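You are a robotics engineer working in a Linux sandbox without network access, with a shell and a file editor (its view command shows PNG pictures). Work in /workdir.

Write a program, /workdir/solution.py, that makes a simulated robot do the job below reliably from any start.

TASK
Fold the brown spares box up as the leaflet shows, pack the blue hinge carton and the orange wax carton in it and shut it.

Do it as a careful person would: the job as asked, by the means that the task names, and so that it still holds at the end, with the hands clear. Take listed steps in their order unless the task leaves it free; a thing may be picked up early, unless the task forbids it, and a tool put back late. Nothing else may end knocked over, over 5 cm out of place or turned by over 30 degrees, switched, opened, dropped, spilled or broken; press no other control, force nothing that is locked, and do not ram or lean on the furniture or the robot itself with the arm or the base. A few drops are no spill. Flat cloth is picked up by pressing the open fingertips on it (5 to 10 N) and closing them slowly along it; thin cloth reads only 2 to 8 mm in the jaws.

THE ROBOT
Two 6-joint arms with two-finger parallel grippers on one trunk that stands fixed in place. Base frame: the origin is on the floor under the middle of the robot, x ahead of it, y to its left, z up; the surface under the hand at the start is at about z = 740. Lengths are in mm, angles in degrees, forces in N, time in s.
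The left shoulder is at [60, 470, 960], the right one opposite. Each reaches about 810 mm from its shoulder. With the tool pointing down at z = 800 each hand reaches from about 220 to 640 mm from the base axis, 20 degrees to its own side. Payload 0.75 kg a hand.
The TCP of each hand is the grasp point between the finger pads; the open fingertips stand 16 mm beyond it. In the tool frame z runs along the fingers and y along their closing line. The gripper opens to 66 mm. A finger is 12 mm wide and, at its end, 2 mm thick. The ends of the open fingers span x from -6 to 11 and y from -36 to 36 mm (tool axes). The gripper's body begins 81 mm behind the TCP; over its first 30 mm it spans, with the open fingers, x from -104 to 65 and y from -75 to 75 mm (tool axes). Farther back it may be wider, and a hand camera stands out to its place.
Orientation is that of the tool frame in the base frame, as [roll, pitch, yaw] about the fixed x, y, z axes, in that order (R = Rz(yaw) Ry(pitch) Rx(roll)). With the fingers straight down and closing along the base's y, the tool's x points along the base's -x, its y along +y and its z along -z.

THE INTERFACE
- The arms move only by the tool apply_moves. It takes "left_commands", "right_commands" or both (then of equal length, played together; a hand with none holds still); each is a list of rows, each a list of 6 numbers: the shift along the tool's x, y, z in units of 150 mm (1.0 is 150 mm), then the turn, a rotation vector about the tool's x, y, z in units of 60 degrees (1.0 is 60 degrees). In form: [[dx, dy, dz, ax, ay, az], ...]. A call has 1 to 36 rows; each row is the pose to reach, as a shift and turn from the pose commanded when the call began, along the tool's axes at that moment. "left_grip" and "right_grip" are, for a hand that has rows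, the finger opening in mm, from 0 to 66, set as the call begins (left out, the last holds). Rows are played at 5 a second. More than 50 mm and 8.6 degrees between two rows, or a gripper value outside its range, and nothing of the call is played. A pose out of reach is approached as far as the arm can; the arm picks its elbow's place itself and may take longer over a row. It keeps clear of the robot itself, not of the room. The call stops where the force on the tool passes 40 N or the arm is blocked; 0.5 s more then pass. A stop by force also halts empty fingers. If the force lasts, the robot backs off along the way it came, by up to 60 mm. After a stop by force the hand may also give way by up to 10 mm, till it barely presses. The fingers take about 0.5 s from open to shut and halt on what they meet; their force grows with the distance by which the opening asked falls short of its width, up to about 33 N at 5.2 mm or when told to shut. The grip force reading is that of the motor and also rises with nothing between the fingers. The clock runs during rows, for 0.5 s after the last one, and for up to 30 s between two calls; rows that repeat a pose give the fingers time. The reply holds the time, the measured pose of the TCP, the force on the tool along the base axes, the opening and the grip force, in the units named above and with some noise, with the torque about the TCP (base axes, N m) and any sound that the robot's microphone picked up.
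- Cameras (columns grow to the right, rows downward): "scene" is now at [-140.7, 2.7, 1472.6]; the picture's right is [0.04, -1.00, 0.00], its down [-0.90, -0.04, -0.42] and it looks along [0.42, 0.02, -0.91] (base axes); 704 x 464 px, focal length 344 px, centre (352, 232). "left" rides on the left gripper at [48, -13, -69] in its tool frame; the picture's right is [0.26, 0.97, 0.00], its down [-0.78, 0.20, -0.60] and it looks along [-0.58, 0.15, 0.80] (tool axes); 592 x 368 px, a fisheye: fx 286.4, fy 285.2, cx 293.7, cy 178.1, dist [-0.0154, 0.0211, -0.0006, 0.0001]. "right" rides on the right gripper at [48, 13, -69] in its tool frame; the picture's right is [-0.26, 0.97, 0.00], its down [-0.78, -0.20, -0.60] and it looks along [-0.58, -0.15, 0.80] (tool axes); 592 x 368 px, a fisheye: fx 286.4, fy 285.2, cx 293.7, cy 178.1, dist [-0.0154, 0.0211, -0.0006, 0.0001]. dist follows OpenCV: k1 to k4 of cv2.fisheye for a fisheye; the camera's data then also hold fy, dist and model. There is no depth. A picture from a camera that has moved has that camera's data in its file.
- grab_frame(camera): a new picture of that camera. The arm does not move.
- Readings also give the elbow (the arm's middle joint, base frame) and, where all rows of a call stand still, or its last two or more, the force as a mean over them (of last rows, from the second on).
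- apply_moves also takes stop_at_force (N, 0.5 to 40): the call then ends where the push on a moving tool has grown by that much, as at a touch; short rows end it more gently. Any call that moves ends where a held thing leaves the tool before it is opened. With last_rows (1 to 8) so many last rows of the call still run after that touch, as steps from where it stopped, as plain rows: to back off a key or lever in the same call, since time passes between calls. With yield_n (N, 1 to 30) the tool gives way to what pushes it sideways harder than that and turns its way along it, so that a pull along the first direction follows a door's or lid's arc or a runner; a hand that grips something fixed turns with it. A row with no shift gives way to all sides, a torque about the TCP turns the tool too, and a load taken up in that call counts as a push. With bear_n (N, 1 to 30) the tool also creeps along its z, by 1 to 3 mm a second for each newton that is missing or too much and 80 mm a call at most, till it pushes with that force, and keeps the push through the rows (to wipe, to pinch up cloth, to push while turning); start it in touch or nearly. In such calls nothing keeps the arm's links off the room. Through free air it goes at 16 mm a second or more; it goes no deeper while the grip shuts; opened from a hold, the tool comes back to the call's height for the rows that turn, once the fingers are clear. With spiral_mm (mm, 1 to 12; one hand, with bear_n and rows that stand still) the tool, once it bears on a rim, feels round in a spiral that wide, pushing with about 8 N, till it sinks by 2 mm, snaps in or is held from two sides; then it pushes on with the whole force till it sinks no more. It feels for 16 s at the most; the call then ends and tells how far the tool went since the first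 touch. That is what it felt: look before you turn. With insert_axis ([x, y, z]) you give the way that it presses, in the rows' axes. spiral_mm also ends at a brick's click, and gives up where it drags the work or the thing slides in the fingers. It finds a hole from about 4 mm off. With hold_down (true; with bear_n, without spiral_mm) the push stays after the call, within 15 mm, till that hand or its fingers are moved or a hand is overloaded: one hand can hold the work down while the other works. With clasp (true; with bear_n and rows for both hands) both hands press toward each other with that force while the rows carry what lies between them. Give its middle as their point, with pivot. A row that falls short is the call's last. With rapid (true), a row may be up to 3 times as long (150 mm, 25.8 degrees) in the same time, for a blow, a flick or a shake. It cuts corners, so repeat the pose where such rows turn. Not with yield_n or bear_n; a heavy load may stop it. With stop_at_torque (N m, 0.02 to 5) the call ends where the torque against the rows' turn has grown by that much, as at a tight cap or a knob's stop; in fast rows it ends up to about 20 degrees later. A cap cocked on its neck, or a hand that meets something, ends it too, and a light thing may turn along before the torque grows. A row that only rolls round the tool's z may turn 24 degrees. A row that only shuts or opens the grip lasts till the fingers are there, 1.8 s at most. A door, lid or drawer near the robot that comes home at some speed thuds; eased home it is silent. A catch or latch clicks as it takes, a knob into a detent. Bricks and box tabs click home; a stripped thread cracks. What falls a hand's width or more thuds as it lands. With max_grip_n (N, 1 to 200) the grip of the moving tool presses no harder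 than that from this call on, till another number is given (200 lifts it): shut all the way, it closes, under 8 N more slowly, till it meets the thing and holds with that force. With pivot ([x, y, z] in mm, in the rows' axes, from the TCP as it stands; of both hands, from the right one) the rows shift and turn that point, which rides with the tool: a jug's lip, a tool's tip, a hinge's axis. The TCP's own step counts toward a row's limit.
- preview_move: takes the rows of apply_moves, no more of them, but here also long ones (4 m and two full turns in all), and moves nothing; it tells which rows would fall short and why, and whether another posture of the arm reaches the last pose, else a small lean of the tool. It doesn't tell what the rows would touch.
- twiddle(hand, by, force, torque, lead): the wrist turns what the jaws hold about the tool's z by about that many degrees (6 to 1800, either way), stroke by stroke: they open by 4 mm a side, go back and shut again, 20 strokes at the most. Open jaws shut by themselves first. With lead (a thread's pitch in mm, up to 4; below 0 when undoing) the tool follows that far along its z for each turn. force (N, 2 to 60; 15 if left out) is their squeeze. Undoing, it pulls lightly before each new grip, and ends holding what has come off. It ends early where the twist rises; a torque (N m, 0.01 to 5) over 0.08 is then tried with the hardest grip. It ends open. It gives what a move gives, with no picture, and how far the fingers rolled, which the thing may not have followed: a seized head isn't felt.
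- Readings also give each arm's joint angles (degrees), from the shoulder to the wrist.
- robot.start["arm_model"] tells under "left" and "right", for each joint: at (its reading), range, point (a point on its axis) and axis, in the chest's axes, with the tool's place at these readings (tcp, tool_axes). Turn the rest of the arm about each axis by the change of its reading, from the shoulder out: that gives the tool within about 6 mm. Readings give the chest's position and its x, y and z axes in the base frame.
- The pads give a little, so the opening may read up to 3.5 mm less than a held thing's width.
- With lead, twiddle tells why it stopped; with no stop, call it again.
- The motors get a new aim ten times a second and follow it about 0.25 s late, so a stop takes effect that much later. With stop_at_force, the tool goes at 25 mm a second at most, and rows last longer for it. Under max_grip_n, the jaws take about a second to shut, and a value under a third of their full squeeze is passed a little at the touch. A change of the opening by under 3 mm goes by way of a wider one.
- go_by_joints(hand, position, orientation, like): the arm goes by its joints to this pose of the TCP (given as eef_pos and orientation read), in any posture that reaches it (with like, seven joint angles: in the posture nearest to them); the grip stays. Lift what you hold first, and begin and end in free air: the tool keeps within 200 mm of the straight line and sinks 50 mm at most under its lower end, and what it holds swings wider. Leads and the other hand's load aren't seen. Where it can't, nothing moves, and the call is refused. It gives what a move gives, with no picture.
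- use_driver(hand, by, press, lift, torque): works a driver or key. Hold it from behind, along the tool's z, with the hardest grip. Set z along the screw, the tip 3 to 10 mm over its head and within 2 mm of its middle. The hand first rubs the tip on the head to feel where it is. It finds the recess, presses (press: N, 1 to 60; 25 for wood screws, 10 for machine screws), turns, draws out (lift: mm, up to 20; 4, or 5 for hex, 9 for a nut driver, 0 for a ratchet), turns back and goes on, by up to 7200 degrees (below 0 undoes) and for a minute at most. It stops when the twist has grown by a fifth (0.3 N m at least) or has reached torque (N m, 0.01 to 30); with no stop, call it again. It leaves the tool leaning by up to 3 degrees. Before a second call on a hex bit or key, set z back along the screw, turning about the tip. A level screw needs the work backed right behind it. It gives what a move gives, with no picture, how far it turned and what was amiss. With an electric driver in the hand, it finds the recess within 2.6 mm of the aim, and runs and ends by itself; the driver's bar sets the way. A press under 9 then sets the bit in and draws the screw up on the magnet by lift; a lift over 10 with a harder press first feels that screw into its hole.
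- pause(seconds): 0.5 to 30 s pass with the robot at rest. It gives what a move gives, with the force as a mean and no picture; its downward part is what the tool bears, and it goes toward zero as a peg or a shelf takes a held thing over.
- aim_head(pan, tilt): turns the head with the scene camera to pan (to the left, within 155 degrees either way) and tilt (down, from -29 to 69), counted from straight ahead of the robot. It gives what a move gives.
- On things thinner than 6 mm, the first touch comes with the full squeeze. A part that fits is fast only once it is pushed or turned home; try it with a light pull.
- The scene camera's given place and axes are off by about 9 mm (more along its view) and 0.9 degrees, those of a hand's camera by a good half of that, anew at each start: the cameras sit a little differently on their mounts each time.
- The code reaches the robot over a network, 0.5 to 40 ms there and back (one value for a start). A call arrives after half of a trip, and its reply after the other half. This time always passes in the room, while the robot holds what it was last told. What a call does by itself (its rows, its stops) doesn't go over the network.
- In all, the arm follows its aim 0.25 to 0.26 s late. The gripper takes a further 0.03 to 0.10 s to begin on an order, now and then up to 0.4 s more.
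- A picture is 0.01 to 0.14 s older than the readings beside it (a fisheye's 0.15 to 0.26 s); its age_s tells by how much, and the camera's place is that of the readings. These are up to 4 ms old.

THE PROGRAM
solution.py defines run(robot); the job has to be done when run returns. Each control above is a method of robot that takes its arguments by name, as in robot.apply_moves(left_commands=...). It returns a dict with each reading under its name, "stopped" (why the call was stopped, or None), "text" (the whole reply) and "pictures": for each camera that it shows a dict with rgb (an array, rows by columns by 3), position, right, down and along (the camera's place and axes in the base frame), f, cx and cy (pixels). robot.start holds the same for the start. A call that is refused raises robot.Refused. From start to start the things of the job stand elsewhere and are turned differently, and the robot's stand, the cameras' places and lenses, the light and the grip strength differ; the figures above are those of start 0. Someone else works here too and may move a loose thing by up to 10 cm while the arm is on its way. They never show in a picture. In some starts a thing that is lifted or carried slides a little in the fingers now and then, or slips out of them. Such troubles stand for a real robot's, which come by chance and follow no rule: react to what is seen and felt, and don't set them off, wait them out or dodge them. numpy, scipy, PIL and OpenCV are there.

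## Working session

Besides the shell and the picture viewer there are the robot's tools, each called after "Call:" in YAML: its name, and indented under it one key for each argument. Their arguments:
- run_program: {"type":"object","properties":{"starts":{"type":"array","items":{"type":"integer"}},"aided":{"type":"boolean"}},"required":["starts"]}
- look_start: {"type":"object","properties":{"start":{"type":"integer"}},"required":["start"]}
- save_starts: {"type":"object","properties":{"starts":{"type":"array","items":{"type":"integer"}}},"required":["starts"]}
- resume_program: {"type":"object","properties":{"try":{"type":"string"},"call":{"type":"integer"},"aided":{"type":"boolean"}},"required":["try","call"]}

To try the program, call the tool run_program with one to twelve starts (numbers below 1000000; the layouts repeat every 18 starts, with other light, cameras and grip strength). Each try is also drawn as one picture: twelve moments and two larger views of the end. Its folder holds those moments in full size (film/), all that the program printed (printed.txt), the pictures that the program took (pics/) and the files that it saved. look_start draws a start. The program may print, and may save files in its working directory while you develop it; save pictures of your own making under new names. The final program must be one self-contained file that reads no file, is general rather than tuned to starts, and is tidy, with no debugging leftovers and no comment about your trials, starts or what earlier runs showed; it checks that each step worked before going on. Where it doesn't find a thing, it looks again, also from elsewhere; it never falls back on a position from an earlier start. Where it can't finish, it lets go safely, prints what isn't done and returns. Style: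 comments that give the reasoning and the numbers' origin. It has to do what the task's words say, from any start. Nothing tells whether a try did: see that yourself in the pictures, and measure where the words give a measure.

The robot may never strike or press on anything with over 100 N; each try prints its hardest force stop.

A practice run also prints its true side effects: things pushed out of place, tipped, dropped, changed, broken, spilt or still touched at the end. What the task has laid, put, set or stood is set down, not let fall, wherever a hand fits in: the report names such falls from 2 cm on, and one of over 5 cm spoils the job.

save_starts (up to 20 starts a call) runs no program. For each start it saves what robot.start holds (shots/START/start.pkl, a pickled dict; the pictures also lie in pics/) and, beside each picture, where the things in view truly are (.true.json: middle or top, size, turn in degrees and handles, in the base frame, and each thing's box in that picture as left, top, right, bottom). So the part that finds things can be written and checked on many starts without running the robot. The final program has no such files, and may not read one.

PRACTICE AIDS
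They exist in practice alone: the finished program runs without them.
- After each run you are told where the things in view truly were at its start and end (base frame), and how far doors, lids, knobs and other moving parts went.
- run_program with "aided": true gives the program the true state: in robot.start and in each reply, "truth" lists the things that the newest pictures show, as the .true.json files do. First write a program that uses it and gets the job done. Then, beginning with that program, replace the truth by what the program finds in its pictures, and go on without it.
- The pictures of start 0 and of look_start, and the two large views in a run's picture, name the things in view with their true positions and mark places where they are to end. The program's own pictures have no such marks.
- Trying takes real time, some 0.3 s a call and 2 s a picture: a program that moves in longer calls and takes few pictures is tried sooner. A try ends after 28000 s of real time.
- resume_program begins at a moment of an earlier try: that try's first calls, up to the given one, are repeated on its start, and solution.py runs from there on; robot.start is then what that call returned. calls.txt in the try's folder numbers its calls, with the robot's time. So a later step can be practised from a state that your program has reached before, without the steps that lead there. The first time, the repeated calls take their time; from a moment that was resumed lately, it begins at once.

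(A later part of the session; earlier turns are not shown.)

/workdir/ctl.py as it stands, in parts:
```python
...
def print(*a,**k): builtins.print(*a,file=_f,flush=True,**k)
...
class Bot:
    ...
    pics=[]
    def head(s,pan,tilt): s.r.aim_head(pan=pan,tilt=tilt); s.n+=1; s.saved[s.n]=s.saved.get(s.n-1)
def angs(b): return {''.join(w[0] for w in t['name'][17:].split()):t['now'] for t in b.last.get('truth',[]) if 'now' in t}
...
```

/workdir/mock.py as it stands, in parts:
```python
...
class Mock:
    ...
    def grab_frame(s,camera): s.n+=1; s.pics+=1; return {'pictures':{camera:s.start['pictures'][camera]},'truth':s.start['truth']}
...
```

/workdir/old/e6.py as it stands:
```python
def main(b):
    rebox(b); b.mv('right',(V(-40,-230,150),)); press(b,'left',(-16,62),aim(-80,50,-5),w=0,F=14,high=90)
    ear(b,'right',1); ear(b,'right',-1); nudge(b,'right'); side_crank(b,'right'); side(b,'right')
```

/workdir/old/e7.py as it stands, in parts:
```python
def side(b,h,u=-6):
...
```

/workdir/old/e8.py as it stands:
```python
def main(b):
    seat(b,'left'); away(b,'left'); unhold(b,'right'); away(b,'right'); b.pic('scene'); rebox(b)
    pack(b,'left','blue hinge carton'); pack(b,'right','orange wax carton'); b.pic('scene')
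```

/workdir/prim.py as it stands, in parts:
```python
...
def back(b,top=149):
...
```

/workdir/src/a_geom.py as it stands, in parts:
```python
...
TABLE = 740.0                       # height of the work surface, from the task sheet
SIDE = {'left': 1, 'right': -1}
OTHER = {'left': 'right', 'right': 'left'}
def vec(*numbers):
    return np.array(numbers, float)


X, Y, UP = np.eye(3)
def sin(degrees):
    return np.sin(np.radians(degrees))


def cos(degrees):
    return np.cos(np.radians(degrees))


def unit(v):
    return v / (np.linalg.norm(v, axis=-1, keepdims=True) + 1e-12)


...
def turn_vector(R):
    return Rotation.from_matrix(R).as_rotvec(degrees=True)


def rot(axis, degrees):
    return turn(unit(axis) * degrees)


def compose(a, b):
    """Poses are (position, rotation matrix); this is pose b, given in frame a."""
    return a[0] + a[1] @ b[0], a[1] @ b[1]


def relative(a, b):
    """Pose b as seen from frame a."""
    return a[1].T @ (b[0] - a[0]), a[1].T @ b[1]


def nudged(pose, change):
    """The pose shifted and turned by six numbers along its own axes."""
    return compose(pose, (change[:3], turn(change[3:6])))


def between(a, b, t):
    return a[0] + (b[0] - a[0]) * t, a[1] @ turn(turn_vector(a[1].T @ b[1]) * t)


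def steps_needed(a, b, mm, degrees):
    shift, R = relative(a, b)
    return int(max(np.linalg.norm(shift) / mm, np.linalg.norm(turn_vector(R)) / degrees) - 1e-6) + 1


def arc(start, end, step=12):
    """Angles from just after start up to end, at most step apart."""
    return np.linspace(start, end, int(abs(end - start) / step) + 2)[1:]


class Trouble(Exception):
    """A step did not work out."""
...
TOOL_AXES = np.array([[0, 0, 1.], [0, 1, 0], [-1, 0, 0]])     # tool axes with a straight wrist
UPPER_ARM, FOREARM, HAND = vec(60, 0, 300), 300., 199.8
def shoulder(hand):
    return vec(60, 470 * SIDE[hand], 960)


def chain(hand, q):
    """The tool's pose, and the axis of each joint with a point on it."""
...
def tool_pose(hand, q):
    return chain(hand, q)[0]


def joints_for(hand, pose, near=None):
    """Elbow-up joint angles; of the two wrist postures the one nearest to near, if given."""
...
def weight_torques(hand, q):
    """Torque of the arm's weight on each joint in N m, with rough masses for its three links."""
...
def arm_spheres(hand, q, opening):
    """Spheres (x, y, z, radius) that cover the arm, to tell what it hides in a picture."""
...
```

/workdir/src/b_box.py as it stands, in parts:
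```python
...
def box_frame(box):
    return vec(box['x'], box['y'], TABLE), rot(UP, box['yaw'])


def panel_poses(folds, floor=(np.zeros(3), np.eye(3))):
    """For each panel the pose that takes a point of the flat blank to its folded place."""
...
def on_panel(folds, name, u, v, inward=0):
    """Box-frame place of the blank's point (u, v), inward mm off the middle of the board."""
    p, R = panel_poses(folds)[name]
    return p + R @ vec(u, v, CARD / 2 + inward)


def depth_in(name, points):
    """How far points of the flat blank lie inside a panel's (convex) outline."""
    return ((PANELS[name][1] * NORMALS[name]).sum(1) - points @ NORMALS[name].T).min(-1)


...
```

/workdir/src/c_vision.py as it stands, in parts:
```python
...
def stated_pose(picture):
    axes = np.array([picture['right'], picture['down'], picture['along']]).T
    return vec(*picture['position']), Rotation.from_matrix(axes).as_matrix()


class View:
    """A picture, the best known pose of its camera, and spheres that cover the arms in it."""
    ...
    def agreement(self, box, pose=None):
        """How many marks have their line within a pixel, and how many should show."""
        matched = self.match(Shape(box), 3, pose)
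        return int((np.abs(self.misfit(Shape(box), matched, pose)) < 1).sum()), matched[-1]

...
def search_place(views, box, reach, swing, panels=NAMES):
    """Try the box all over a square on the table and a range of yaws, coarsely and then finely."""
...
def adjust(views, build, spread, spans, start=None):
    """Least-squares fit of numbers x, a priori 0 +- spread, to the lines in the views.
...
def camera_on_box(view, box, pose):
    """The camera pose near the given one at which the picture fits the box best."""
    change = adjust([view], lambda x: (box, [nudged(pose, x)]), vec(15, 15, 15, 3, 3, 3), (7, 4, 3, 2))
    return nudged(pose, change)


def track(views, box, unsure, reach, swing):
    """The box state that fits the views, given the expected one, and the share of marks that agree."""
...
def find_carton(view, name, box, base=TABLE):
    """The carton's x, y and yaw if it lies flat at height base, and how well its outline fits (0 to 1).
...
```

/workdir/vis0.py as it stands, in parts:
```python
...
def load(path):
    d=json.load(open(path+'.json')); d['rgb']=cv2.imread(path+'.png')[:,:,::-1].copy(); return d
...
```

```bash
cd /workdir && cat > src/d_motion.py <<'E'
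# ----------------------------------------------------------------------------- moving the arms

TIP = vec(2, 0, 16)                 # middle between the fingertips, in the tool frame
OPEN, FULL = 66, 200                # widest opening; the max_grip_n that lifts the limit
# The joints are soft. From their readings against their commands: stiffness in N m per degree,
# sag in degrees per N m of the arm's weight, and the lag by friction in degrees.
STIFFNESS = vec(1.3, 4.2, 4, 0.95, 1, 0.25)
SAG = vec(0, 0.132, 0.118, 0.75, 0.4, 0)
LAG, LAG_PER_LOAD = vec(0.16, 0, 0.4, 0.2, 0.22, 0.15), vec(0, 0.1, 0, 0, 0, 0)
# Likely size of an arm's reading errors: joint zeros, place of the arm, seat of its camera.
ERROR_SPREAD = vec(2, 0.7, 0.7, 4, 2, 2, 3, 3, 1, 4, 4, 5, 0.4, 0.4, 0.4)


def to(place=None, axes=None, push=(0, 0, 0)):
    """A waypoint in the box frame: fingertip place, tool axes (None keeps either) and force in N."""
    return place, axes, vec(*push)


def pointing(azimuth, dip, roll=0):
    """Tool axes for fingers that point along azimuth and dip below level; at roll 0 the camera is below."""
    return rot(UP, azimuth) @ rot(Y, dip) @ TOOL_AXES @ rot(UP, roll)


class Arm:
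    """One arm: where it truly is, and what to command so that it gets where it should."""

    def __init__(self, hand, start):
        self.hand, self.tip, self.errors, self.holding = hand, TIP, np.zeros(15), None
        self.read(start)
        self.mount = relative(self.stated, stated_pose(start['pictures'][hand]))
        self.settle()

    def read(self, reply):
        self.stated = (vec(*reply[self.hand + '_eef_pos']),
                       Rotation.from_euler('xyz', reply[self.hand + '_orientation'], degrees=True).as_matrix())
        self.opening = reply[self.hand + '_grip_width']
        # Pose and joint angles are rounded separately, so their mean is finer than either.
        self.q = np.delete(vec(*reply[self.hand + '_joint angles']), 2)
        if self.q[2] > 20:
            self.q += np.clip(joints_for(self.hand, self.stated, self.q) - self.q, -0.15, 0.15) / 2

    def settle(self):
        """Take the present pose as the goal, without any push."""
        self.command, self.aimed, self.goal = self.stated, self.q, self.true_pose(self.q)
        self.push, self.heading = np.zeros(3), np.zeros(6)

    def true_pose(self, q, errors=None):
        errors = self.errors if errors is None else errors
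        p, R = tool_pose(self.hand, q + errors[:6])
        return p + errors[6:9], R

    def camera_pose(self, q, errors):
        return nudged(compose(self.true_pose(q, errors), self.mount), errors[9:])

    def readings_for(self, pose, near=None):
        return joints_for(self.hand, (pose[0] - self.errors[6:9], pose[1]), near) - self.errors[:6]

    def aim(self, pose, push):
        """The pose to command so that, despite sag and friction, the tool gets there and pushes so."""
        q = self.readings_for(pose, self.aimed)
        self.heading = np.clip(self.heading + (q - self.aimed) / 0.12, -1, 1)
        self.aimed, self.goal, self.push = q, pose, push
        (p, R), axes, points = chain(self.hand, q)
        weight = weight_torques(self.hand, q)
        torques = np.cross(axes, (p + R @ self.tip - points) / 1000) @ push
        lead = self.heading * (LAG + LAG_PER_LOAD * np.abs(weight)) - SAG * weight + torques / STIFFNESS
        return tool_pose(self.hand, q + lead)


class Rig:
    """Both arms and the cameras, worked in the frame of the box."""

    def __init__(self, robot):
        self.robot = robot
        self.arms = {hand: Arm(hand, robot.start) for hand in SIDE}
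        self.box = {'x': 0, 'y': 0, 'yaw': 0}
        self.scene_error = np.zeros(6)
        self.clicks = 0

    def call(self, control, **arguments):
        reply = getattr(self.robot, control)(**arguments)
        for arm in self.arms.values():
            arm.read(reply)
        self.clicks += str(reply.get('heard')).count('click')
        return reply

    def by_joints(self, hand, command, like):
        self.arms[hand].command = command
        return self.call('go_by_joints', hand=hand, position=command[0].tolist(), like=np.insert(like, 2, 0).tolist(),
                         orientation=Rotation.from_matrix(command[1]).as_euler('xyz', degrees=True).tolist())

    def in_base(self, hand, place, axes):
        return compose(box_frame(self.box), (place - axes @ self.arms[hand].tip, axes))

    def where(self, hand, measured=False):
        """The fingertip's goal, or its measured pose, in the box frame."""
        arm = self.arms[hand]
        p, R = relative(box_frame(self.box), arm.true_pose(arm.q) if measured else arm.goal)
        return p + R @ arm.tip, R

    def path(self, hand, ways, step=30):
        """Straight lines through the waypoints, as base-frame poses and pushes for one row each."""
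        yaw = rot(UP, self.box['yaw'])
        pose, push, path = self.where(hand), self.arms[hand].push, []
        for place, axes, new_push in ways:
            new_pose = pose[0] if place is None else place, pose[1] if axes is None else axes
            for t in np.linspace(0, 1, steps_needed(pose, new_pose, step, 6.5) + 1)[1:]:
                path.append((self.in_base(hand, *between(pose, new_pose, t)), push + (yaw @ new_push - push) * t))
            pose, push = new_pose, yaw @ new_push
        return path

    def play(self, paths, **options):
        """Run one path for each given hand, all in step."""
        rows = [{hand: arm.command for hand, arm in self.arms.items()}]
        for i in range(max(map(len, paths.values()))):
            last = rows[-1]
            new = {**last, **{hand: self.arms[hand].aim(*path[min(i, len(path) - 1)]) for hand, path in paths.items()}}
            count = max(steps_needed(last[hand], new[hand], 49, 8.4) for hand in paths)    # the limits of a row
            rows += [{hand: between(last[hand], new[hand], t) for hand in SIDE} for t in np.linspace(0, 1, count + 1)[1:]]
        del rows[0]
        interruptions = 0
        while rows:
            batch, commands = rows[:24], {}
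            for hand in paths:
                changes = [relative(self.arms[hand].command, row[hand]) for row in batch]
                commands[hand + '_commands'] = [np.r_[p / 150, turn_vector(R) / 60].tolist() for p, R in changes]
            reply = self.call('apply_moves', **commands, **options)
            stopped = reply['stopped'] or next((key for key in reply if 'out of reach' in key), None)
            if not stopped:
                for hand in paths:
                    self.arms[hand].command = batch[-1][hand]
                del rows[:len(batch)]
            elif 'held thing' in stopped and interruptions < 4:
                # Card that folds away from the jaws counts as a lost load. Any stop makes both
                # arms give up their commands, so they get them anew before the rest is played.
                interruptions += 1
                del rows[:(int(stopped.split()[3]) if 'in row' in stopped else len(batch)) - 1]
                for hand in sorted(SIDE, key=lambda hand: hand in paths):
                    self.by_joints(hand, rows[0][hand], self.arms[hand].q)
            else:
                raise Trouble(stopped)

    def move(self, hand, *ways, grip=None, squeeze=FULL, step=30):
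        """Move the fingertip through waypoints, step mm a row; the jaws go to grip as it starts."""
        options = {} if grip is None else {hand + '_grip': float(grip), 'max_grip_n': squeeze}
        self.play({hand: self.path(hand, ways or [to()], step)}, **options)

    def lift(self, hand, height, **options):
        self.move(hand, to(self.where(hand)[0] + height * UP), **options)

    def travel(self, hand, place, axes, grip=None):
        """Go through free air by the joints, which keeps the wrist within its ranges."""
        arm, pose = self.arms[hand], self.in_base(hand, place, axes)
        start, end = arm.aimed, arm.readings_for(pose)
        if start[4] * end[4] < 0 or min(abs(start[4]), abs(end[4])) < 15:
            # Rows cannot lead the wrist through its straight posture.
            arm.aimed = end - np.sign(end - start)
            stopped = self.by_joints(hand, arm.aim(pose, np.zeros(3)), end)['stopped']
            if stopped:
                raise Trouble(stopped)
            start = end
        count = int(np.abs((end - start) * vec(2, 2, 1.5, 1, 1, 0.8)).max() / 6) + 1
        path = [(arm.true_pose(q), np.zeros(3)) for q in np.linspace(start, end, count + 1)[1:]]
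        self.play({hand: path}, **({} if grip is None else {hand + '_grip': float(grip)}))

    def can_reach(self, hand, place, axes):
        """Whether a pose is within reach and the joints' ranges, and clear of the chest plate."""
        pose = self.in_base(hand, place, axes)
        if not 150 < np.linalg.norm(pose[0] - HAND * pose[1][:, 2] - shoulder(hand)) < 588:
            return False
        q = self.arms[hand].readings_for(pose)
        # Corners of the finger rail and of the bracket behind it; the plate ends at x = 176, z = 850.
        corners = [(x, y, -80) for x in (-30, 30) for y in (-76, 76)] + [(-118, y, -99) for y in (-21, 21)]
        corners = pose[0] + np.array(corners) @ pose[1].T
        return (q[1] < 67 and q[4] < 122 and max(abs(q[3]), abs(q[5])) < 170
                and not ((corners[:, 0] < 182) & (corners[:, 2] < 850)).any())

    def view(self, camera):
        picture = self.robot.grab_frame(camera=camera)['pictures'][camera]
        spheres = np.vstack([arm_spheres(hand, arm.q + arm.errors[:6], arm.opening) + vec(*arm.errors[6:9], 0)
                             for hand, arm in self.arms.items()])
        if camera == 'scene':
            return View(picture, nudged(stated_pose(picture), self.scene_error), spheres)
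        arm = self.arms[camera]
        return View(picture, arm.camera_pose(arm.q, arm.errors), spheres)

    def views(self, *cameras):
        # Pictures are up to 0.26 s old, so the arms first get time to come to rest.
        self.call('pause', seconds=0.5)
        return [self.view(camera) for camera in cameras]


E
cat > src/e_job.py <<'E'
# ----------------------------------------------------------------------------- the job

# Where the box is put for each stage (x, y, yaw). Each place lets both hands reach their work,
# keeps them off the chest plate and keeps the lid short of the leaflet that stands behind it.
PLACE_FOR_BACK, PLACE_FOR_FRONT = vec(315, 25, 20), vec(348, 20, 14)
PLACE_FOR_SIDES, PLACE_FOR_LID = vec(425, 0, 0), vec(365, 0, 0)
# Where each hand's carton waits: just outside the 250 mm circle that the blank's sides sweep.
PARKING = {'left': {'x': 290, 'y': 345, 'yaw': 90}, 'right': {'x': 290, 'y': -290, 'yaw': 90}}
WALL = {'front': -1, 'back': 1}
# Calibration views, for the right hand: aim point (u, v) on the blank, distance of the fingertips,
# azimuth off the line from the shoulder, dip and roll. They vary every joint as the work does.
CALIBRATION_VIEWS = [(40, -70, 200, 0, 80, 0), (0, -130, 110, 0, 88, 120), (80, -20, 170, 50, 50, 150),
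                     (120, -40, 190, 50, 38, 10), (60, 30, 130, 20, 62, -40), (130, -110, 130, 0, 88, -130),
                     (110, -80, 170, -50, 55, -60), (20, -150, 120, -20, 80, 30)]


def place_of(thing):
    return vec(thing['x'], thing['y'], thing['yaw'])


def placed(box, place):
    return {**box, 'x': place[0], 'y': place[1], 'yaw': place[2]}


class Job(Rig):

    # ------------------------------------------------------------------------- looking

    def look(self, *hands, unsure=None):
        """Fit the box to new pictures; unsure gives the folds that have changed, with their likely angles.

        Returns how far the box lies from where it was thought to be."""
        unsure = unsure or {}
        expected = self.box = {**self.box, **unsure}
        for cameras in (hands, SIDE):
            views = self.views('scene', *cameras)
            box, share = track(views, expected, list(unsure), 24, 6)
            if share < 0.6:                                     # someone may have moved it by 10 cm
                box, share = max((box, share), track(views, expected, list(unsure), 136, 40), key=lambda fit: fit[1])
            if share > 0.35:
                self.box = box
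                return np.abs((place_of(box) - place_of(expected)) * (1, 1, 3)).max()
        raise Trouble('the box is not to be seen')

    def hover(self, hand, place, axes, grip, unsure=None):
        """Stop short of the work and look from there, until the box is where the hand was aimed."""
        for _ in range(4):
            self.travel(hand, place, axes, grip)
            if self.look(hand, unsure=unsure) < 15:
                return
        raise Trouble('the box keeps moving')

    def require(self, name, angle):
        if self.box[name] < angle:
            raise Trouble(f'the {name} fold stands at only {self.box[name]:.0f} degrees')

    def stand_by(self, hand):
        """Beside the box, out of the scene camera's view of it, with the hand's camera on it."""
        s = SIDE[hand]
        self.let_go(hand)
        self.arms[hand].tip = TIP
        self.travel(hand, *relative(box_frame(self.box), (vec(350, 290 * s, TABLE + 190), pointing(-75 * s, 62))), OPEN)

    def find_blank(self):
        """Find the flat blank with the scene camera, turning the head if need be."""
        for pan in (0, 25, -25):
            self.call('aim_head', pan=pan, tilt=55)
            view, = self.views('scene')
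            box = search_place([view], {'x': 350, 'y': 0, 'yaw': 0}, 240, 60)
            agreeing, showing = view.agreement(box, camera_on_box(view, box, view.pose))
            if agreeing > max(0.5 * showing, 60):
                self.box = box
                return view
        raise Trouble('the flat blank is not to be seen')

    def calibration_views(self, hand):
        s, views = SIDE[hand], []
        origin = relative(box_frame(self.box), (shoulder(hand), np.eye(3)))[0]
        for u, v, distance, azimuth, dip, roll in CALIBRATION_VIEWS:
            target = vec(u, -s * v, 0)
            outward = unit((target - origin) * (1, 1, 0))
            axes = pointing(np.degrees(np.arctan2(outward[1], outward[0])) - s * azimuth, dip, -s * roll)
            for inward in (0, 30, -30, 60, -60, 90, 120, 160):
                place = target - distance * axes[:, 2] - inward * outward
                if self.can_reach(hand, place, axes):
                    self.travel(hand, place, axes)
                    views.append((hand, *self.views(hand), self.arms[hand].q))
                    break
        self.stand_by(hand)
        return views

    def survey(self):
        """Find the blank, and use it as a target to calibrate both arms and all three cameras."""
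        for hand in SIDE:
            self.stand_by(hand)
        self.find_blank()
        before = place_of(self.box)
        shots = self.calibration_views('left') + self.calibration_views('right')
        scene = self.find_blank()
        if np.abs(place_of(self.box) - before).max() > 5:
            raise Trouble('the blank was moved during calibration')
        self.calibrate(shots, scene)

    def calibrate(self, shots, scene):
        rough, views = self.box, [view for _, view, _ in shots]
        spread = np.r_[20, 20, 2, ERROR_SPREAD, ERROR_SPREAD]

        def errors(x):
            return {'left': x[3:18], 'right': x[18:]}

        def build(x):
            return (placed(rough, place_of(rough) + x[:3]),
                    [self.arms[hand].camera_pose(q, errors(x)[hand]) for hand, _, q in shots])

        def pose_misfit(x, found):
            box, poses = build(x)
            gaps = [relative(relative(box_frame(box), poses[i]), pose) for i, pose in found.items()]
            return np.concatenate([np.r_[p / 3, turn_vector(R)] for p, R in gaps] + [x / spread])

        # At first the stated camera poses are too far off to match lines by. So each picture is
        # searched on its own, and the arms are fitted to the poses of those that fit well.
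        x = np.zeros(len(spread))
        for reach, swing in ((64, 8), (24, 4)):
            box, poses = build(x)
            found = {}
            for i, view in enumerate(views):
                view.pose = poses[i]
                seen = search_place([view], box, reach, swing)
                pose = camera_on_box(view, seen, view.pose)
                agreeing, showing = view.agreement(seen, pose)
                if agreeing > max(0.68 * showing, 30):
                    found[i] = relative(box_frame(seen), pose)
            x = least_squares(pose_misfit, x, args=(found,), loss='soft_l1', x_scale=spread, max_nfev=20).x
        x = adjust(views, build, spread, (4, 2.5, 2), x)
        box, poses = build(x)
        shares = [np.divide(*np.add(view.agreement(box, pose), (0, 1))) for view, pose in zip(views, poses)]
        for hand in SIDE:
            if sum(share > 0.6 for share, shot in zip(shares, shots) if shot[0] == hand) < 5:
                raise Trouble(f'the pictures of the {hand} hand do not fit together')
        for hand, arm in self.arms.items():
            arm.errors = errors(x)[hand]
            arm.goal = arm.true_pose(arm.aimed)
        stated = stated_pose(scene.picture)
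        p, R = relative(stated, compose(box_frame(box), relative(box_frame(rough), scene.pose)))
        self.scene_error = adjust([scene], lambda y: (box, [nudged(stated, y)]), vec(9, 9, 14, 1, 1, 1),
                                  (6, 3, 2, 2), np.r_[p, turn_vector(R)])
        self.box = box

    # ------------------------------------------------------------------------- holding the box

    def upright(self, hand, place, closing, lean=0):
        """Axes for fingers that point down, leaning away from the shoulder, and close along closing;
        of the two ways round, the one that turns the wrist less."""
        frame = box_frame(self.box)
        azimuth = np.degrees(np.arctan2(closing[0], -closing[1]))
        if pointing(azimuth, 0)[:, 2] @ (place - frame[1].T @ (shoulder(hand) - frame[0])) < 0:
            azimuth += 180
        return pointing(azimuth, 90 - lean)

    def press(self, hand, u, v, force, height=70):
        """Pin the blank to the table with shut fingers that slant in from the hand's own side."""
        arm, place = self.arms[hand], vec(u, v, CARD)
        if arm.holding != ('press', u, v):
            self.let_go(hand)
            arm.tip = vec(7.5, 0, 16)
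            self.travel(hand, place + height * UP, pointing(-103 * SIDE[hand], 51), 0)
        ways = [] if arm.holding else [to(place + 12 * UP), to(place + 4 * UP), to(place)]
        self.move(hand, *ways, to(push=-force * UP))
        arm.holding = 'press', u, v

    def clamp_front(self, hand, v, destination=None):
        """Hold the box by its front wall, v mm to the hand's side, after sliding it to a destination."""
        arm, s = self.arms[hand], SIDE[hand]
        if arm.holding == ('clamp', v):
            return
        self.stand_by(OTHER[hand])
        self.let_go(hand)
        arm.tip, place, axes = TIP, vec(-66.5, v * s, 24), pointing(-90 * s, 75)
        self.hover(hand, place + 75 * UP, axes, 44)
        self.move(hand, to(place, axes))
        self.move(hand, grip=0)
        if not 0.8 < arm.opening < 6:
            raise Trouble('the front wall is not in the jaws')
        if np.abs((destination - place_of(self.box)) * (1, 1, 3)).max() > 12:
            self.drag(hand, place + UP, axes, destination)
        self.move(hand, to(push=-8 * UP))
        arm.holding = 'clamp', v

    def drag(self, hand, place, axes, *destinations):
        """Slide the box, held at the given pose, through places on the table."""
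        ways, last = [], place_of(self.box)
        for destination in destinations:
            count = int(np.abs((destination - last) * (1, 1, 4)).max() / 18) + 1
            ways += [to(*relative(box_frame(self.box), compose(box_frame(placed({}, stop)), (place, axes))))
                     for stop in np.linspace(last, destination, count + 1)[1:]]
            last = destination
        self.move(hand, *ways)
        self.box = placed(self.box, last)

    def let_go(self, hand):
        arm = self.arms[hand]
        if not arm.holding:
            return
        place = self.where(hand)[0]
        if arm.holding[0] == 'clamp':
            self.move(hand)
            self.move(hand, to(), to(), to(), to(place + 75 * UP), grip=30)
        else:
            self.move(hand, to(), to(place + 9 * UP), to(place + 70 * UP))
        arm.holding = None

    def back_off(self):
        """After trouble: stop pushing, open the jaws and draw both hands out the way they came in."""
        self.call('pause', seconds=0.5)
        for hand, arm in sorted(self.arms.items(), key=lambda item: bool(item[1].holding)):
            arm.tip, arm.holding = TIP, None
            arm.settle()
            self.by_joints(hand, arm.aim(arm.goal, arm.push), arm.q)
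            self.move(hand, grip=min(OPEN, arm.opening + 16))
            place, axes = self.where(hand)
            if axes[2, 2] < -sin(45):
                self.lift(hand, np.clip(130 - place[2], 20, 130))
            elif abs(place[1]) < 200:
                self.move(hand, to(place - 80 * axes[:, 2] + 10 * UP))
            self.stand_by(hand)

    # ------------------------------------------------------------------------- front and back wall

    def crank(self, hand, name, u, crease, length, axes):
        """Give a flat end panel a first bend, so that a finger can get at it.

        Nothing gets under board that lies on the table. So the jaws span the panel: one tip pins
        its crease, the other presses on its cut edge, and the hand rocks 30 degrees about the
        first. The edge comes up by friction, and the panel keeps about a third of that angle."""
        arm, s = self.arms[hand], SIDE[hand]
        place, down = vec(u, s * (crease + length + 4 - 66.3), CARD), -14 * UP
        inner, low_edge = -np.sign(s * axes[1, 1]), 7.5 if axes[2, 0] < 0 else -3.3
        # Rocked 2.6 degrees outward, the outer tip stands on the table as the inner one meets the board.
        arm.tip, landing = vec(low_edge, 33.3 * inner, 16), rot(X, -2.6 * s) @ axes
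        self.hover(hand, place + 70 * UP, landing, OPEN)
        self.move(hand, to(place + 12 * UP, landing), to(place + 4 * UP), to(place), to(push=down))
        arm.tip = vec(low_edge, 31 * inner, 16)
        self.move(hand, *[to(place, push=down)] * 4, grip=52, squeeze=12)
        self.move(hand, to(place, rot(X, 30 * s) @ axes, down))
        held = arm.opening > 56.5                   # a tip that slips off the edge closes to about 54
        arm.tip = vec(low_edge, 33.3 * inner, 16)
        self.move(hand, *[to(place, push=-4 * UP)] * 2, to(place + 4 * UP, rot(X, 15 * s) @ axes),
                  to(place + 50 * UP, axes), grip=OPEN)
        self.box[name] = 10 if held else 0
        if not held:
            raise Trouble(f'the finger slipped off the {name} panel')

    def ear_axes(self, hand, wall):
        return self.upright(hand, vec(90 * WALL[wall], 105 * SIDE[hand], 0), Y, 15 if wall == 'back' else -8)

    def take_ear(self, hand, wall, *destinations):
        """Crank an ear up, grip it from edge to edge (56 mm) and slide the blank by it."""
        arm, s, k, ear = self.arms[hand], SIDE[hand], WALL[wall], f'{hand} {wall} ear'
        if self.box.get(ear, 0) < 7:
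            self.crank(hand, ear, 88 * k, 105, 63, self.ear_axes(hand, wall))
        # The tips stay just above the neighbouring flat panel, and the raised ear is between them.
        arm.tip, place = TIP, vec(96.7 * k, 136 * s, 5.3)
        axes = self.upright(hand, place, X)
        self.hover(hand, place + 70 * UP, axes, OPEN, {ear: self.box[ear]})
        self.move(hand, to(place + 10 * UP, axes), to(place))
        self.move(hand, grip=44)
        if not 51 < arm.opening < 60:
            raise Trouble(f'the {ear} is not in the jaws')
        self.drag(hand, place + 2 * UP, axes, *destinations)
        return place, axes

    def fetch_blank(self):
        """Where the right hand cannot reach its back ear, the left hand first brings the blank over."""
        self.arms['right'].tip = TIP
        if not self.can_reach('right', vec(97, -120, 5), pointing(0, 90)):
            self.take_ear('left', 'back', vec(*PLACE_FOR_BACK[:2], self.box['yaw']), PLACE_FOR_BACK - (0, 0, 8))
            self.move('left', grip=OPEN)
            self.lift('left', 60)
            self.stand_by('left')
            self.look()

    def start_wall(self, wall):
        """Bend a long wall by its ear, as far as the hand can tilt; it then stands off the table at about 20 degrees."""
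        hand, k = 'right', WALL[wall]
        if self.box.get(wall, 0) > 13:
            return
        self.let_go('left')
        # The blank is drawn in before it is turned, so that its lid does not sweep far back.
        route = [vec(*PLACE_FOR_BACK[:2], self.box['yaw']), PLACE_FOR_BACK] if wall == 'back' else [PLACE_FOR_FRONT]
        place, axes = self.take_ear(hand, wall, *route)
        crease, peak = vec(66.5 * k, place[1], CARD / 2), 56 if wall == 'back' else 50

        def at(angle):
            # The ear is held a little raised, so that the inner tip clears the side wall beside it.
            R = rot(Y, -k * angle)
            return to(crease + R @ (place - crease + (0, 2, 7)), R @ rot(X, -6) @ axes)

        self.press('left', 12, 65, 17)
        self.move(hand, at(0), *map(at, arc(0, peak)), *[at(peak)] * 8, *map(at, arc(peak, 22)))
        self.move(hand, grip=OPEN)
        place, axes = self.where(hand)
        self.move(hand, to(place - 10 * axes[:, 2]), to(place - 80 * axes[:, 2]))
        self.look(hand, unsure={wall: 21, f'{hand} {wall} ear': 12})
        self.require(wall, 13)

    def fold_front(self):
        """Hook a finger under the front wall and push it over. A crease keeps only about 60 % of
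        the angle at which it is held for some seconds, so an upright wall takes 160 degrees."""
        hand, arm, v = 'right', self.arms['right'], -42

        def at(angle, force=1):
            if angle <= 90:             # the wall's edge slides up the slanted finger
                height = np.interp(angle, [22, 55, 90], [6, 38, 49])
                return to(vec(-68 - 62.5 * cos(angle), v, height), push=vec(4, 0, 2 * cos(angle)) * force)
            radius = np.interp(angle, [90, 130], [48, 55])
            return to(on_panel({'front': angle}, 'front', -66.5 - radius, v, -CARD / 2),
                      push=vec(sin(angle), 0, cos(angle)) * 5 * force)

        self.press('left', 12, 65, 14)
        start = self.box['front']
        if start < 35:
            # Left bent, the cranked ear would prop the wall on the side panel past 90 degrees.
            arm.tip, place = TIP, vec(-92, -150, CARD)
            self.travel(hand, place + 60 * UP, pointing(90, 75), 0)
            self.move(hand, to(place + 10 * UP), *[to(place, push=-7 * UP)] * 9)
            self.lift(hand, 60, grip=OPEN)
        arm.tip, place = vec(2, 33.3, 16), at(start)[0] - X * np.interp(start, [22, 60], [2, 15])
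        self.travel(hand, place + 64 * UP, pointing(90, 58), OPEN)
        self.move(hand, to(place))
        for begin, end in ((start, 90), (90, 130), (130, 160)):
            self.move(hand, *map(at, arc(begin, end, 10)))
        self.call('pause', seconds=15)
        self.move(hand, *[at(angle, 0) for angle in arc(160, 90, 20)], to(vec(-100, v, 40)), to(vec(-100, v - 30, 90)))
        self.let_go('left')
        self.move(hand, to(vec(60, -250, 130)))
        self.look(hand, unsure={'front': 90, 'right front ear': 0})
        self.require('front', 75)

    def fold_back(self):
        """Clamp the lid's right wing and swing back wall and lid over, past the front wall."""
        hand, arm, helper = 'right', self.arms['right'], self.arms['left']

        def at(angle, v=120, force=0):
            # The wing's own fold and a slant of the hand keep the gripper's body off the table.
            wing, slant = np.interp(angle, [22, 150], [20, -16]), np.interp(angle, [22, 90, 150], [22, -10, -20])
            return to(on_panel({'back': angle, 'right wing': wing}, 'right wing', 208, -v),
                      rot(Y, 90 - angle) @ rot(UP, -wing) @ rot(X, slant) @ pointing(90, 0, 180),
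                      force * vec(-2 * sin(angle), 0, -np.interp(angle, [22, 90], [0, 3])))

        def on_wall(angle):
            return on_panel({'back': angle}, 'back', 131, 50, -CARD / 2)

        self.press('left', 15, 200, 17, 50)
        arm.tip, start = TIP, max(self.box['back'], 32)
        if start < 45:
            axes = rot(Y, 85) @ rot(UP, -24) @ rot(X, 22) @ pointing(90, 0, 180)
            self.travel(hand, vec(185, -200, 90), axes, OPEN)
            self.move(hand, to(vec(185, -185, 56)), to(vec(196, -120, 56)))
        else:
            self.travel(hand, *at(start, 200)[:2], OPEN)
        self.move(hand, at(start))
        self.move(hand, grip=0, squeeze=15)
        if arm.opening < 0.8:
            raise Trouble('the wing is not in the jaws')
        for begin, end in ((start, 90), (90, 130), (130, 149)):
            self.move(hand, *[at(angle, force=1) for angle in arc(begin, end, 10)])
        self.move(hand, to(push=(1, 0, -5)))
        # From here on the lid's crease would give instead, so the left hand presses the wall itself.
        self.let_go('left')
        helper.tip = TIP
        self.travel('left', on_wall(141) + 45 * UP, pointing(-90, 58))
        self.move('left', to(on_wall(141)))
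        self.play({'left': self.path('left', [to(on_wall(146), push=-12 * UP), to(on_wall(160), push=-20 * UP)], 8),
                   hand: self.path(hand, [to(*at(152)[:2], -3 * UP)], 8)})
        self.call('pause', seconds=15)
        self.move('left', to(on_wall(146)), to(on_wall(138)), to(on_wall(141) + 60 * UP))
        self.press('left', 15, 200, 12)
        self.move(hand, *[at(angle, force=(angle - 94) / 65) for angle in arc(152, 94)])
        self.move(hand, to(), to(), to(), at(94, 200), grip=OPEN)
        self.let_go('left')
        self.stand_by(hand)
        self.look(hand, unsure={'back': 87, 'lid': 0, 'right wing': 0, 'front': self.box['front']})
        self.require('back', 80)

    # ------------------------------------------------------------------------- ears and side walls

    def fold_ears(self, hand):
        """Sweep both ears of one side round their upright creases with shut fingers."""
        arm, s = self.arms[hand], SIDE[hand]
        ears = {wall: f'{hand} {wall} ear' for wall in ('back', 'front')}
        # Azimuth, dip and roll at the start and the end of the sweep; they keep the hand clear of
        # the lid, of the table and of the other hand.
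        postures = {'back': vec((105, 40, 30), (62, 40, 90)), 'front': vec((70, 68, 10), (95, 38, 25))}

        def at(wall, angle, gap=3, force=0):
            folds, (first, last) = {wall: 91, ears[wall]: angle}, postures[wall] * (-s, 1, -s)
            u = WALL[wall] * (66.5 + np.interp(angle, [-10, 60], [19, 28]))
            return to(on_panel(folds, ears[wall], u, 153 * s, -CARD / 2 - gap),
                      pointing(*first + (last - first) * max(angle, 0) / 146),
                      panel_poses(folds)[ears[wall]][1][:, 2] * force)

        self.clamp_front(OTHER[hand], 62, PLACE_FOR_SIDES)
        self.look(hand, unsure={ear: self.box.get(ear, 0) for ear in ears.values()})
        for wall, ear in ears.items():
            start = self.box[ear]
            if start > 68:
                continue
            arm.tip = TIP
            place, axes, _ = at(wall, start, 20)
            self.travel(hand, place + (0, 25 * s * (wall == 'back'), 55), axes, 0)
            self.move(hand, to(place))
            for begin, end in ((start, 80), (80, 146)):
                self.move(hand, *[at(wall, angle, force=1.3) for angle in arc(begin, end, 10)])
            self.call('pause', seconds=2)
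            self.move(hand, *[at(wall, angle) for angle in arc(146, 65, 25)], to(at(wall, 65)[0] + (0, 20 * s, 50)))
        self.stand_by(hand)
        self.look(hand, unsure=dict.fromkeys(ears.values(), 80))
        for ear in ears.values():
            self.require(ear, 62)

    def side_posture(self, hand, dip):
        """Axes for the side walls: the jaws close across the wall, tilted out by 90 - dip."""
        return rot(X, SIDE[hand] * (dip - 90)) @ pointing(0, 83, 180)

    def on_side(self, hand, outer, rolled, force, radius, gap=2):
        """Waypoint behind the inner wall, radius mm from its crease, with the outer wall at one angle and
        the double crease above it rolled by another; the lower crease of the two takes most of that."""
        top, name = np.interp(rolled, [10, 20, 45, 115], [0, 4, 22, 90]), f'{hand} inner'
        folds = {f'{hand} outer': outer, f'{hand} top': top, name: rolled - top}
        return to(on_panel(folds, name, -6, SIDE[hand] * (178.1 + radius), -gap), self.side_posture(hand, 76),
                  panel_poses(folds)[name][1][:, 2] * force)

    def raise_side(self, hand):
        """Hook the outer finger under a side wall, stand it up and break the lower of its two top creases."""
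        arm, s = self.arms[hand], SIDE[hand]
        outer, top, inner = (f'{hand} {part}' for part in ('outer', 'top', 'inner'))
        at, axes, inward = partial(self.on_side, hand), self.side_posture(hand, 76), -s * Y
        self.clamp_front(OTHER[hand], 62, PLACE_FOR_SIDES)
        if sum(self.box.get(name, 0) for name in (outer, top, inner)) < 7:
            self.crank(hand, inner, -8, 178.1, 61.6, pointing(0, 82, 180))
        arm.tip = vec(2, -33 * s, 16)
        self.travel(hand, vec(-6, 254 * s, 40), axes, OPEN)
        self.move(hand, to(vec(-6, 250 * s, 15)), to(vec(-6, 247 * s, 2.5)), to(vec(-6, 233 * s, 2.5), push=inward))
        # The edge rides 10 mm up the finger at first; then the tip works its way down the wall's back.
        self.move(hand, *[to(at(angle, 19, 0, 61.6)[0] + 10 * axes[:, 2], push=3 * inward + 1.5 * UP)
                          for angle in arc(0, 24)], step=12)
        self.move(hand, *[at(angle, 20, 1.5, np.interp(angle, [24, 45, 70], [52, 46, 40])) for angle in arc(24, 70)],
                  at(75, 18, 1, 14), at(89, 22, 2, 14))
        # Pushed close to the double crease, its lower half gives first, which the tabs need to reach their slots.
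        self.move(hand, *[to(at(90, angle, 0, 13 + angle / 22)[0], push=3.5 * inward - 2 * sin(angle) * UP)
                          for angle in arc(22, 110)])
        self.move(hand, at(90, 70, 0, 18), at(70, 60, 0, 18), at(48, 55, 0, 20, 6), to(vec(-6, 160 * s, 115)))
        self.box[top] = 40
        self.look(hand, unsure={outer: 51, inner: 18})
        self.require(outer, 35)

    def lock_side(self, hand):
        """Roll the inner wall over the ears, squeeze the double wall and slide down it till the tabs click."""
        arm, s, opening = self.arms[hand], SIDE[hand], 28
        outer, top, inner = (f'{hand} {part}' for part in ('outer', 'top', 'inner'))
        at, clicks = partial(self.on_side, hand), self.clicks
        self.clamp_front(OTHER[hand], 62, PLACE_FOR_SIDES)
        # The back of the inner finger brings the wall up again and then wipes the inner wall down.
        arm.tip = vec(2, s * (opening / 2 + 1), 16)
        self.travel(hand, vec(-6, 160 * s, 115), self.side_posture(hand, 76), opening)
        self.move(hand, at(48, 55, 0, 18, 6))
        self.move(hand, *[at(angle, rolled, angle / 30, 17) for angle, rolled in ((65, 70), (80, 85), (90, 105))], step=10)
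        arm.tip = vec(2, -s * opening / 2, 16)
        self.move(hand, *[to(vec(-6, 109.5 * s, height), self.side_posture(hand, dip), (0, -3 * s, -3))
                          for height, dip in ((46, 78), (37, 86), (30, 90), (14, 90))], step=6)
        arm.tip = TIP
        for _ in range(3):
            # Rising while the jaws shut eases the tabs over the floor; a light grip then slides them home.
            self.move(hand, to(vec(-6, 105 * s, 24)), grip=0, step=3)
            self.move(hand, grip=0, squeeze=4)
            self.move(hand, to(vec(-6, 105.5 * s, 10), push=-6 * UP), step=3)
            if self.clicks > clicks:
                break
        self.move(hand, grip=30)
        self.lift(hand, 80)
        self.stand_by(hand)
        self.box.update({top: 84, inner: 96, f'{hand} front ear': 90, f'{hand} back ear': 90})
        self.look(hand, unsure={outer: 90})
        self.require(outer, 84)

    # ------------------------------------------------------------------------- the cartons

    def locate(self, name, views, base=TABLE):
        """The carton's place from the first of these views in which its outline fits, or None."""
        fits = [find_carton(view, name, self.box, base) for view in views]
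        return next((place for good in (0.88, 0.75) for place, fit in fits if fit > good), None)

    def find(self, name):
        """Look for a carton with the scene camera, then with its hand's camera from several places."""
        hand = CARTONS[name][0]
        place = self.locate(name, self.views('scene'))
        for x, y in ((330, 330), (480, 380), (350, 150)):
            if place:
                break
            self.arms[hand].tip = TIP
            pose = vec(x, y * SIDE[hand], TABLE + 250), pointing(0, 85)
            self.travel(hand, *relative(box_frame(self.box), pose), OPEN)
            place = self.locate(name, self.views(hand, 'scene'))
        if not place:
            raise Trouble(f'the {name} is not to be seen')
        return place

    def carton_grasp(self, hand, carton, lean, roll):
        """A pose that grips a carton across its width: at its middle, or as near to that as can be reached."""
        middle, R = relative(box_frame(self.box), box_frame(carton))
        for tilt, along in ((0, 0), (0, 15), (0, -15), (-12, 0), (12, 0), (-15, 20), (15, -20), (-15, -20), (15, 20)):
            place = middle + along * R[:, 0] + 5 * UP
            axes = self.upright(hand, place, R[:, 1], lean + tilt) @ rot(UP, roll)
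            if self.can_reach(hand, place, axes):
                return place, axes
        raise Trouble('the carton cannot be reached')

    def pick(self, name, carton, lean=0, roll=0):
        """Grip a carton and raise it just off the table; returns the hand's pose in the carton's frame."""
        hand, size = CARTONS[name][:2]
        self.arms[hand].tip = TIP
        for _ in range(4):
            place, axes = self.carton_grasp(hand, carton, lean, roll)
            self.travel(hand, place + 90 * UP, axes, OPEN)
            aimed_at, carton = carton, self.locate(name, self.views(hand)) or self.find(name)
            if np.linalg.norm(place_of(carton)[:2] - place_of(aimed_at)[:2]) < 20:
                break
        place, axes = self.carton_grasp(hand, carton, lean, roll)
        self.travel(hand, place + 40 * UP, axes)
        self.move(hand, to(place))
        self.move(hand, grip=30, squeeze=20)
        grasp = relative(relative(box_frame(self.box), box_frame(carton)), self.where(hand, measured=True))
        self.lift(hand, 14)
        self.check_load(name)
        return grasp

    def check_load(self, name):
        hand, size = CARTONS[name][:2]
        if abs(self.arms[hand].opening - size[1]) > 5:
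            raise Trouble(f'the {name} is not in the jaws')

    def park(self, name, carton):
        """Move a carton, low over the table, to where it is out of the way and easy to pick up."""
        hand, spot = CARTONS[name][0], PARKING[CARTONS[name][0]]
        offset = place_of(carton) - place_of(spot)
        if np.linalg.norm(offset[:2]) < 20 and abs(sin(offset[2])) < sin(20):
            return carton
        grasp = self.pick(name, carton)
        poses = [compose(relative(box_frame(self.box), box_frame({**spot, 'yaw': yaw})), grasp) for yaw in (90, -90)]
        place, axes = min(poses, key=lambda pose: abs(joints_for(hand, self.in_base(hand, *pose))[5]))
        self.carry(name, place + 14 * UP, axes)
        self.move(hand, to(place + 0.5 * UP))
        self.move(hand, to(), to(), to(), to(place + 100 * UP), grip=OPEN)
        return spot

    def carry(self, name, place, axes):
        """Take a held carton to a pose along a level line, with the wrist turning the way it can."""
        hand = CARTONS[name][0]
        arm, start = self.arms[hand], self.where(hand)[0]
        middle = arm.true_pose((arm.aimed + arm.readings_for(self.in_base(hand, place, axes))) / 2)
        self.move(hand, to((start + place) / 2, relative(box_frame(self.box), middle)[1]), to(place, axes))
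        self.check_load(name)

    def park_cartons(self):
        """Park each carton as soon as the blank has left its spot free."""
        for name, (hand, *_) in CARTONS.items():
            spot = relative(box_frame(self.box), box_frame(PARKING[hand]))
            ends = spot[0] + np.outer((-30, 0, 30), spot[1][:, 0])
            if name not in self.parked and max(depth_in(panel, ends).max() for panel in NAMES) < -35:
                self.stand_by(hand)
                self.park(name, self.find(name))
                self.stand_by(hand)
                self.parked.add(name)

    def packed(self, name):
        """Whether the carton lies flat on the box's floor. Only then do two cameras agree on its place."""
        places = [self.locate(name, [view], TABLE + CARD) for view in self.views(CARTONS[name][0], 'scene')]
        if not all(places):
            return False
        near, far = (relative(box_frame(self.box), box_frame(place))[0] for place in places)
        return abs(near[0]) < 45 and abs(near[1]) < 80 and np.linalg.norm(near - far) < 12

    def pack(self, name):
        """Lay a carton lengthwise from front to back in its hand's half of the box."""
        hand = CARTONS[name][0]
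        arm, s = self.arms[hand], SIDE[hand]
        if self.arms['left'].holding or self.arms['right'].holding:
            for either in SIDE:
                self.stand_by(either)
        # The hand leans toward the robot with its bracket on that side, to stay clear of the open lid.
        carton = self.park(name, self.find(name))
        grasp = self.pick(name, carton, 15, 180)
        self.look()
        place, axes = max((compose((vec(2, 36 * s, CARD + 0.5), rot(UP, yaw)), grasp) for yaw in (0, 180)),
                          key=lambda pose: pose[1][0, 0])
        self.carry(name, vec(-30, 185 * s, place[2] + 11), axes)
        self.move(hand, to(vec(-25, 175 * s, 92)), to(vec(-20, place[1], 92)), to(place + 70 * UP))
        self.check_load(name)
        self.move(hand, to(place + 8 * UP), to(place))
        self.move(hand, grip=min(OPEN, arm.opening + 8))
        self.move(hand, to(place + 30 * UP), to(place + (-25, 0, 100)))
        self.move(hand, to(vec(-60, 150 * s, 190), pointing(-60 * s, 70, 90 * s)), grip=OPEN)
        packed = self.packed(name)
        self.stand_by(hand)
        if not packed:
            raise Trouble(f'the {name} does not lie flat in the box')

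    # ------------------------------------------------------------------------- the lid

    def fold_flap(self):
        """Clamp the tuck flap from the side and roll it forward; of 115 degrees about half stay."""
        hand, arm = 'right', self.arms['right']
        self.clamp_front('left', 30, PLACE_FOR_LID)
        self.look(hand, unsure={name: self.box.get(name, 0) for name in ('lid', 'flap')})
        start = self.box['flap']

        def at(angle, v=80):
            return to(on_panel({**self.box, 'flap': angle}, 'flap', 286, -v),
                      rot(Y, 90 - self.box['back'] - self.box['lid'] - angle) @ pointing(90, 0, 180))

        arm.tip = TIP
        self.travel(hand, *at(start, 170)[:2], 50)
        self.move(hand, at(start))
        self.move(hand, grip=0, squeeze=15)
        self.move(hand, *map(at, arc(start, 115)))
        self.move(hand, *map(at, arc(115, 62)))
        self.move(hand, to(), to(), to(), at(62, 170), grip=30)
        self.stand_by(hand)
        self.look(hand, unsure={'lid': self.box['lid'], 'flap': 58, 'right wing': self.box['right wing']})
        self.require('flap', 45)

    def fold_wing(self, hand):
        """Push a wing round with the back of a finger, then pinch it nearly flat against the lid,
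        so that it stays at about 87 degrees and goes in by itself."""
        arm, s, name, opening = self.arms[hand], SIDE[hand], f'{hand} wing', 56
        if not self.arms[OTHER[hand]].holding:
            self.clamp_front(OTHER[hand], 30, PLACE_FOR_LID)
            self.look(hand, unsure={'lid': self.box['lid'], name: self.box.get(name, 0)})

        def at(angle, gap=2, radius=42):
            # The push also tips back wall and lid forward, until it points along their creases.
            tipped = np.interp(angle, [0, 15, 40, 90], [0, 1, 1, 0])
            folds = {'back': self.box['back'] + 4 * tipped, 'lid': self.box['lid'] + 6 * tipped, name: angle}
            return to(on_panel(folds, name, 182, s * (97.6 + radius), -gap),
                      pointing(-s * np.interp(angle, [0, 90], [100, 90]), 20),
                      panel_poses(folds)[name][1][:, 2] * np.interp(angle, [0, 15, 40, 90], [0, 5, 5, 3.5]))

        arm.tip = vec(2, -s * (opening / 2 + 1), 16)
        self.travel(hand, *at(0, 25, 90)[:2], opening)
        self.move(hand, at(0, 15))
        for begin in (0, 45, 90):
            self.move(hand, *map(at, arc(begin, begin + 45)))
        arm.tip, place = TIP, on_panel(self.box, 'lid', 190, 67 * s, 5)
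        self.move(hand, *[to(place)] * 5, grip=12)
        self.move(hand, to(place), to(place - 15 * X), grip=OPEN)
        self.move(hand, to(place + (-15, 80 * s, 15)))
        self.stand_by(hand)
        self.look(hand, unsure={'lid': self.box['lid'], name: 87})
        self.require(name, 80)

    def shut_lid(self):
        """Bend the flap well under, carry the lid down with the flap pinched to it, and press it shut."""
        hand, arm, v, tucked = 'right', self.arms['right'], -15, 112

        def at(lid, flap, across=0, along=0, gap=1.5, back=90):
            return to(on_panel({'back': back, 'lid': lid, 'flap': flap}, 'flap', 291, v, -gap),
                      rot(Y, min(33 - lid, 5)) @ pointing(90, np.interp(lid, [0, 28], [62, 78])),
                      vec(-cos(lid), 0, -sin(lid)) * across + vec(sin(lid), 0, -cos(lid)) * along)

        def on_lid(angle):
            return on_panel({'back': 90, 'lid': angle}, 'lid', 227, v, -CARD / 2)

        self.stand_by(hand)
        self.look(hand, unsure={name: self.box[name] for name in ('lid', 'flap')})
        arm.tip = vec(4, 22, 16)
        place, axes, _ = at(self.box['lid'], self.box['flap'], gap=12, back=self.box['back'])
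        self.travel(hand, place + (0, -90, 30), axes, 44)
        self.move(hand, to(place))
        self.move(hand, at(14, self.box['flap'] + 10, 1.5, 2), at(22, 90, 1.5, 6), at(28, tucked, 1.5, 8), step=12)
        arm.tip = vec(4, 18.5, 16)
        self.move(hand, *[at(28, tucked, 1.5, 8)] * 2, grip=35)
        self.move(hand, at(28, tucked, 1.5))
        for begin, end in ((28, 60), (60, 75)):
            self.move(hand, *[at(lid, tucked, 2) for lid in arc(begin, end, 6)])
        # The flap's end is inside the front wall now; the finger on the lid does the rest.
        arm.tip = vec(4, -18.5, 16)
        self.move(hand, to(on_lid(77), pointing(90, 78), -2 * UP))
        self.move(hand, grip=60)
        self.move(hand, to(on_lid(91), rot(Y, 8) @ pointing(90, 78), -6 * UP), step=8)
        self.call('pause', seconds=20)              # the lid's crease relaxes meanwhile
        self.move(hand, to(on_lid(91) + 10 * UP))
        self.lift(hand, 50)
        self.stand_by(hand)
        self.box['flap'] = 88
        self.look(*SIDE, unsure={'lid': 90, 'left wing': 90, 'right wing': 90})
        self.require('lid', 85)

    # ------------------------------------------------------------------------- the whole

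    def steps(self):
        """The leaflet's order: long walls, ears, side walls, contents, wings and flap, lid."""
        steps = [('find the blank', self.survey),
                 ('move the cartons aside', self.park_cartons),
                 ('bring the blank within reach', self.fetch_blank),
                 ('start the back wall', partial(self.start_wall, 'back')),
                 ('move the cartons aside', self.park_cartons),
                 ('start the front wall', partial(self.start_wall, 'front')),
                 ('fold up the front wall', self.fold_front),
                 ('fold up the back wall', self.fold_back)]
        steps += [(f'fold in the {hand} ears', partial(self.fold_ears, hand)) for hand in ('left', 'right')]
        for hand in ('right', 'left'):
            steps += [(f'raise the {hand} wall', partial(self.raise_side, hand)),
                      (f'lock the {hand} wall', partial(self.lock_side, hand))]
        steps += [(f'pack the {name}', partial(self.pack, name)) for name in CARTONS]
        steps += [('fold the tuck flap', self.fold_flap)]
        steps += [(f'fold the {hand} wing', partial(self.fold_wing, hand)) for hand in ('right', 'left')]
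        return steps + [('shut the lid', self.shut_lid)]

    def attempt(self, what, step):
        """Do one step. After trouble the hands back off, and the step starts again from what is seen then."""
        for again in range(4):
            try:
                if again and step != self.survey:
                    self.look(*SIDE, unsure={name: self.box[name] for name in NAMES if name in self.box and 'top' not in name})
                step()
                return True
            except (Trouble, self.robot.Refused) as trouble:
                print(f'Trying to {what}: {trouble}')
                self.back_off()
        return False

    parked = set()


E
cat > src/z_run.py <<'E'
def run(robot):
    job = Job(robot)
    steps = job.steps()
    for i, (what, step) in enumerate(steps):
        if not job.attempt(what, step):
            print('Not done:', '; '.join(what for what, _ in steps[i:]))
            return
    print('The box is folded up, packed and shut.')
E
sed -i '1i from functools import partial\n' src/a_geom.py; grep -n "def main" -A12 old/e6.py old/e7.py old/e8.py | cut -c1-260
```

```text
old/e6.py:1:def main(b):
old/e6.py-2-    rebox(b); b.mv('right',(V(-40,-230,150),)); press(b,'left',(-16,62),aim(-80,50,-5),w=0,F=14,high=90)
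old/e6.py-3-    ear(b,'right',1); ear(b,'right',-1); nudge(b,'right'); side_crank(b,'right'); side(b,'right')
--
old/e7.py:24:def main(b):
old/e7.py-25-    rebox(b); side(b,'right')
--
old/e8.py:1:def main(b):
old/e8.py-2-    seat(b,'left'); away(b,'left'); unhold(b,'right'); away(b,'right'); b.pic('scene'); rebox(b)
old/e8.py-3-    pack(b,'left','blue hinge carton'); pack(b,'right','orange wax carton'); b.pic('scene')
```

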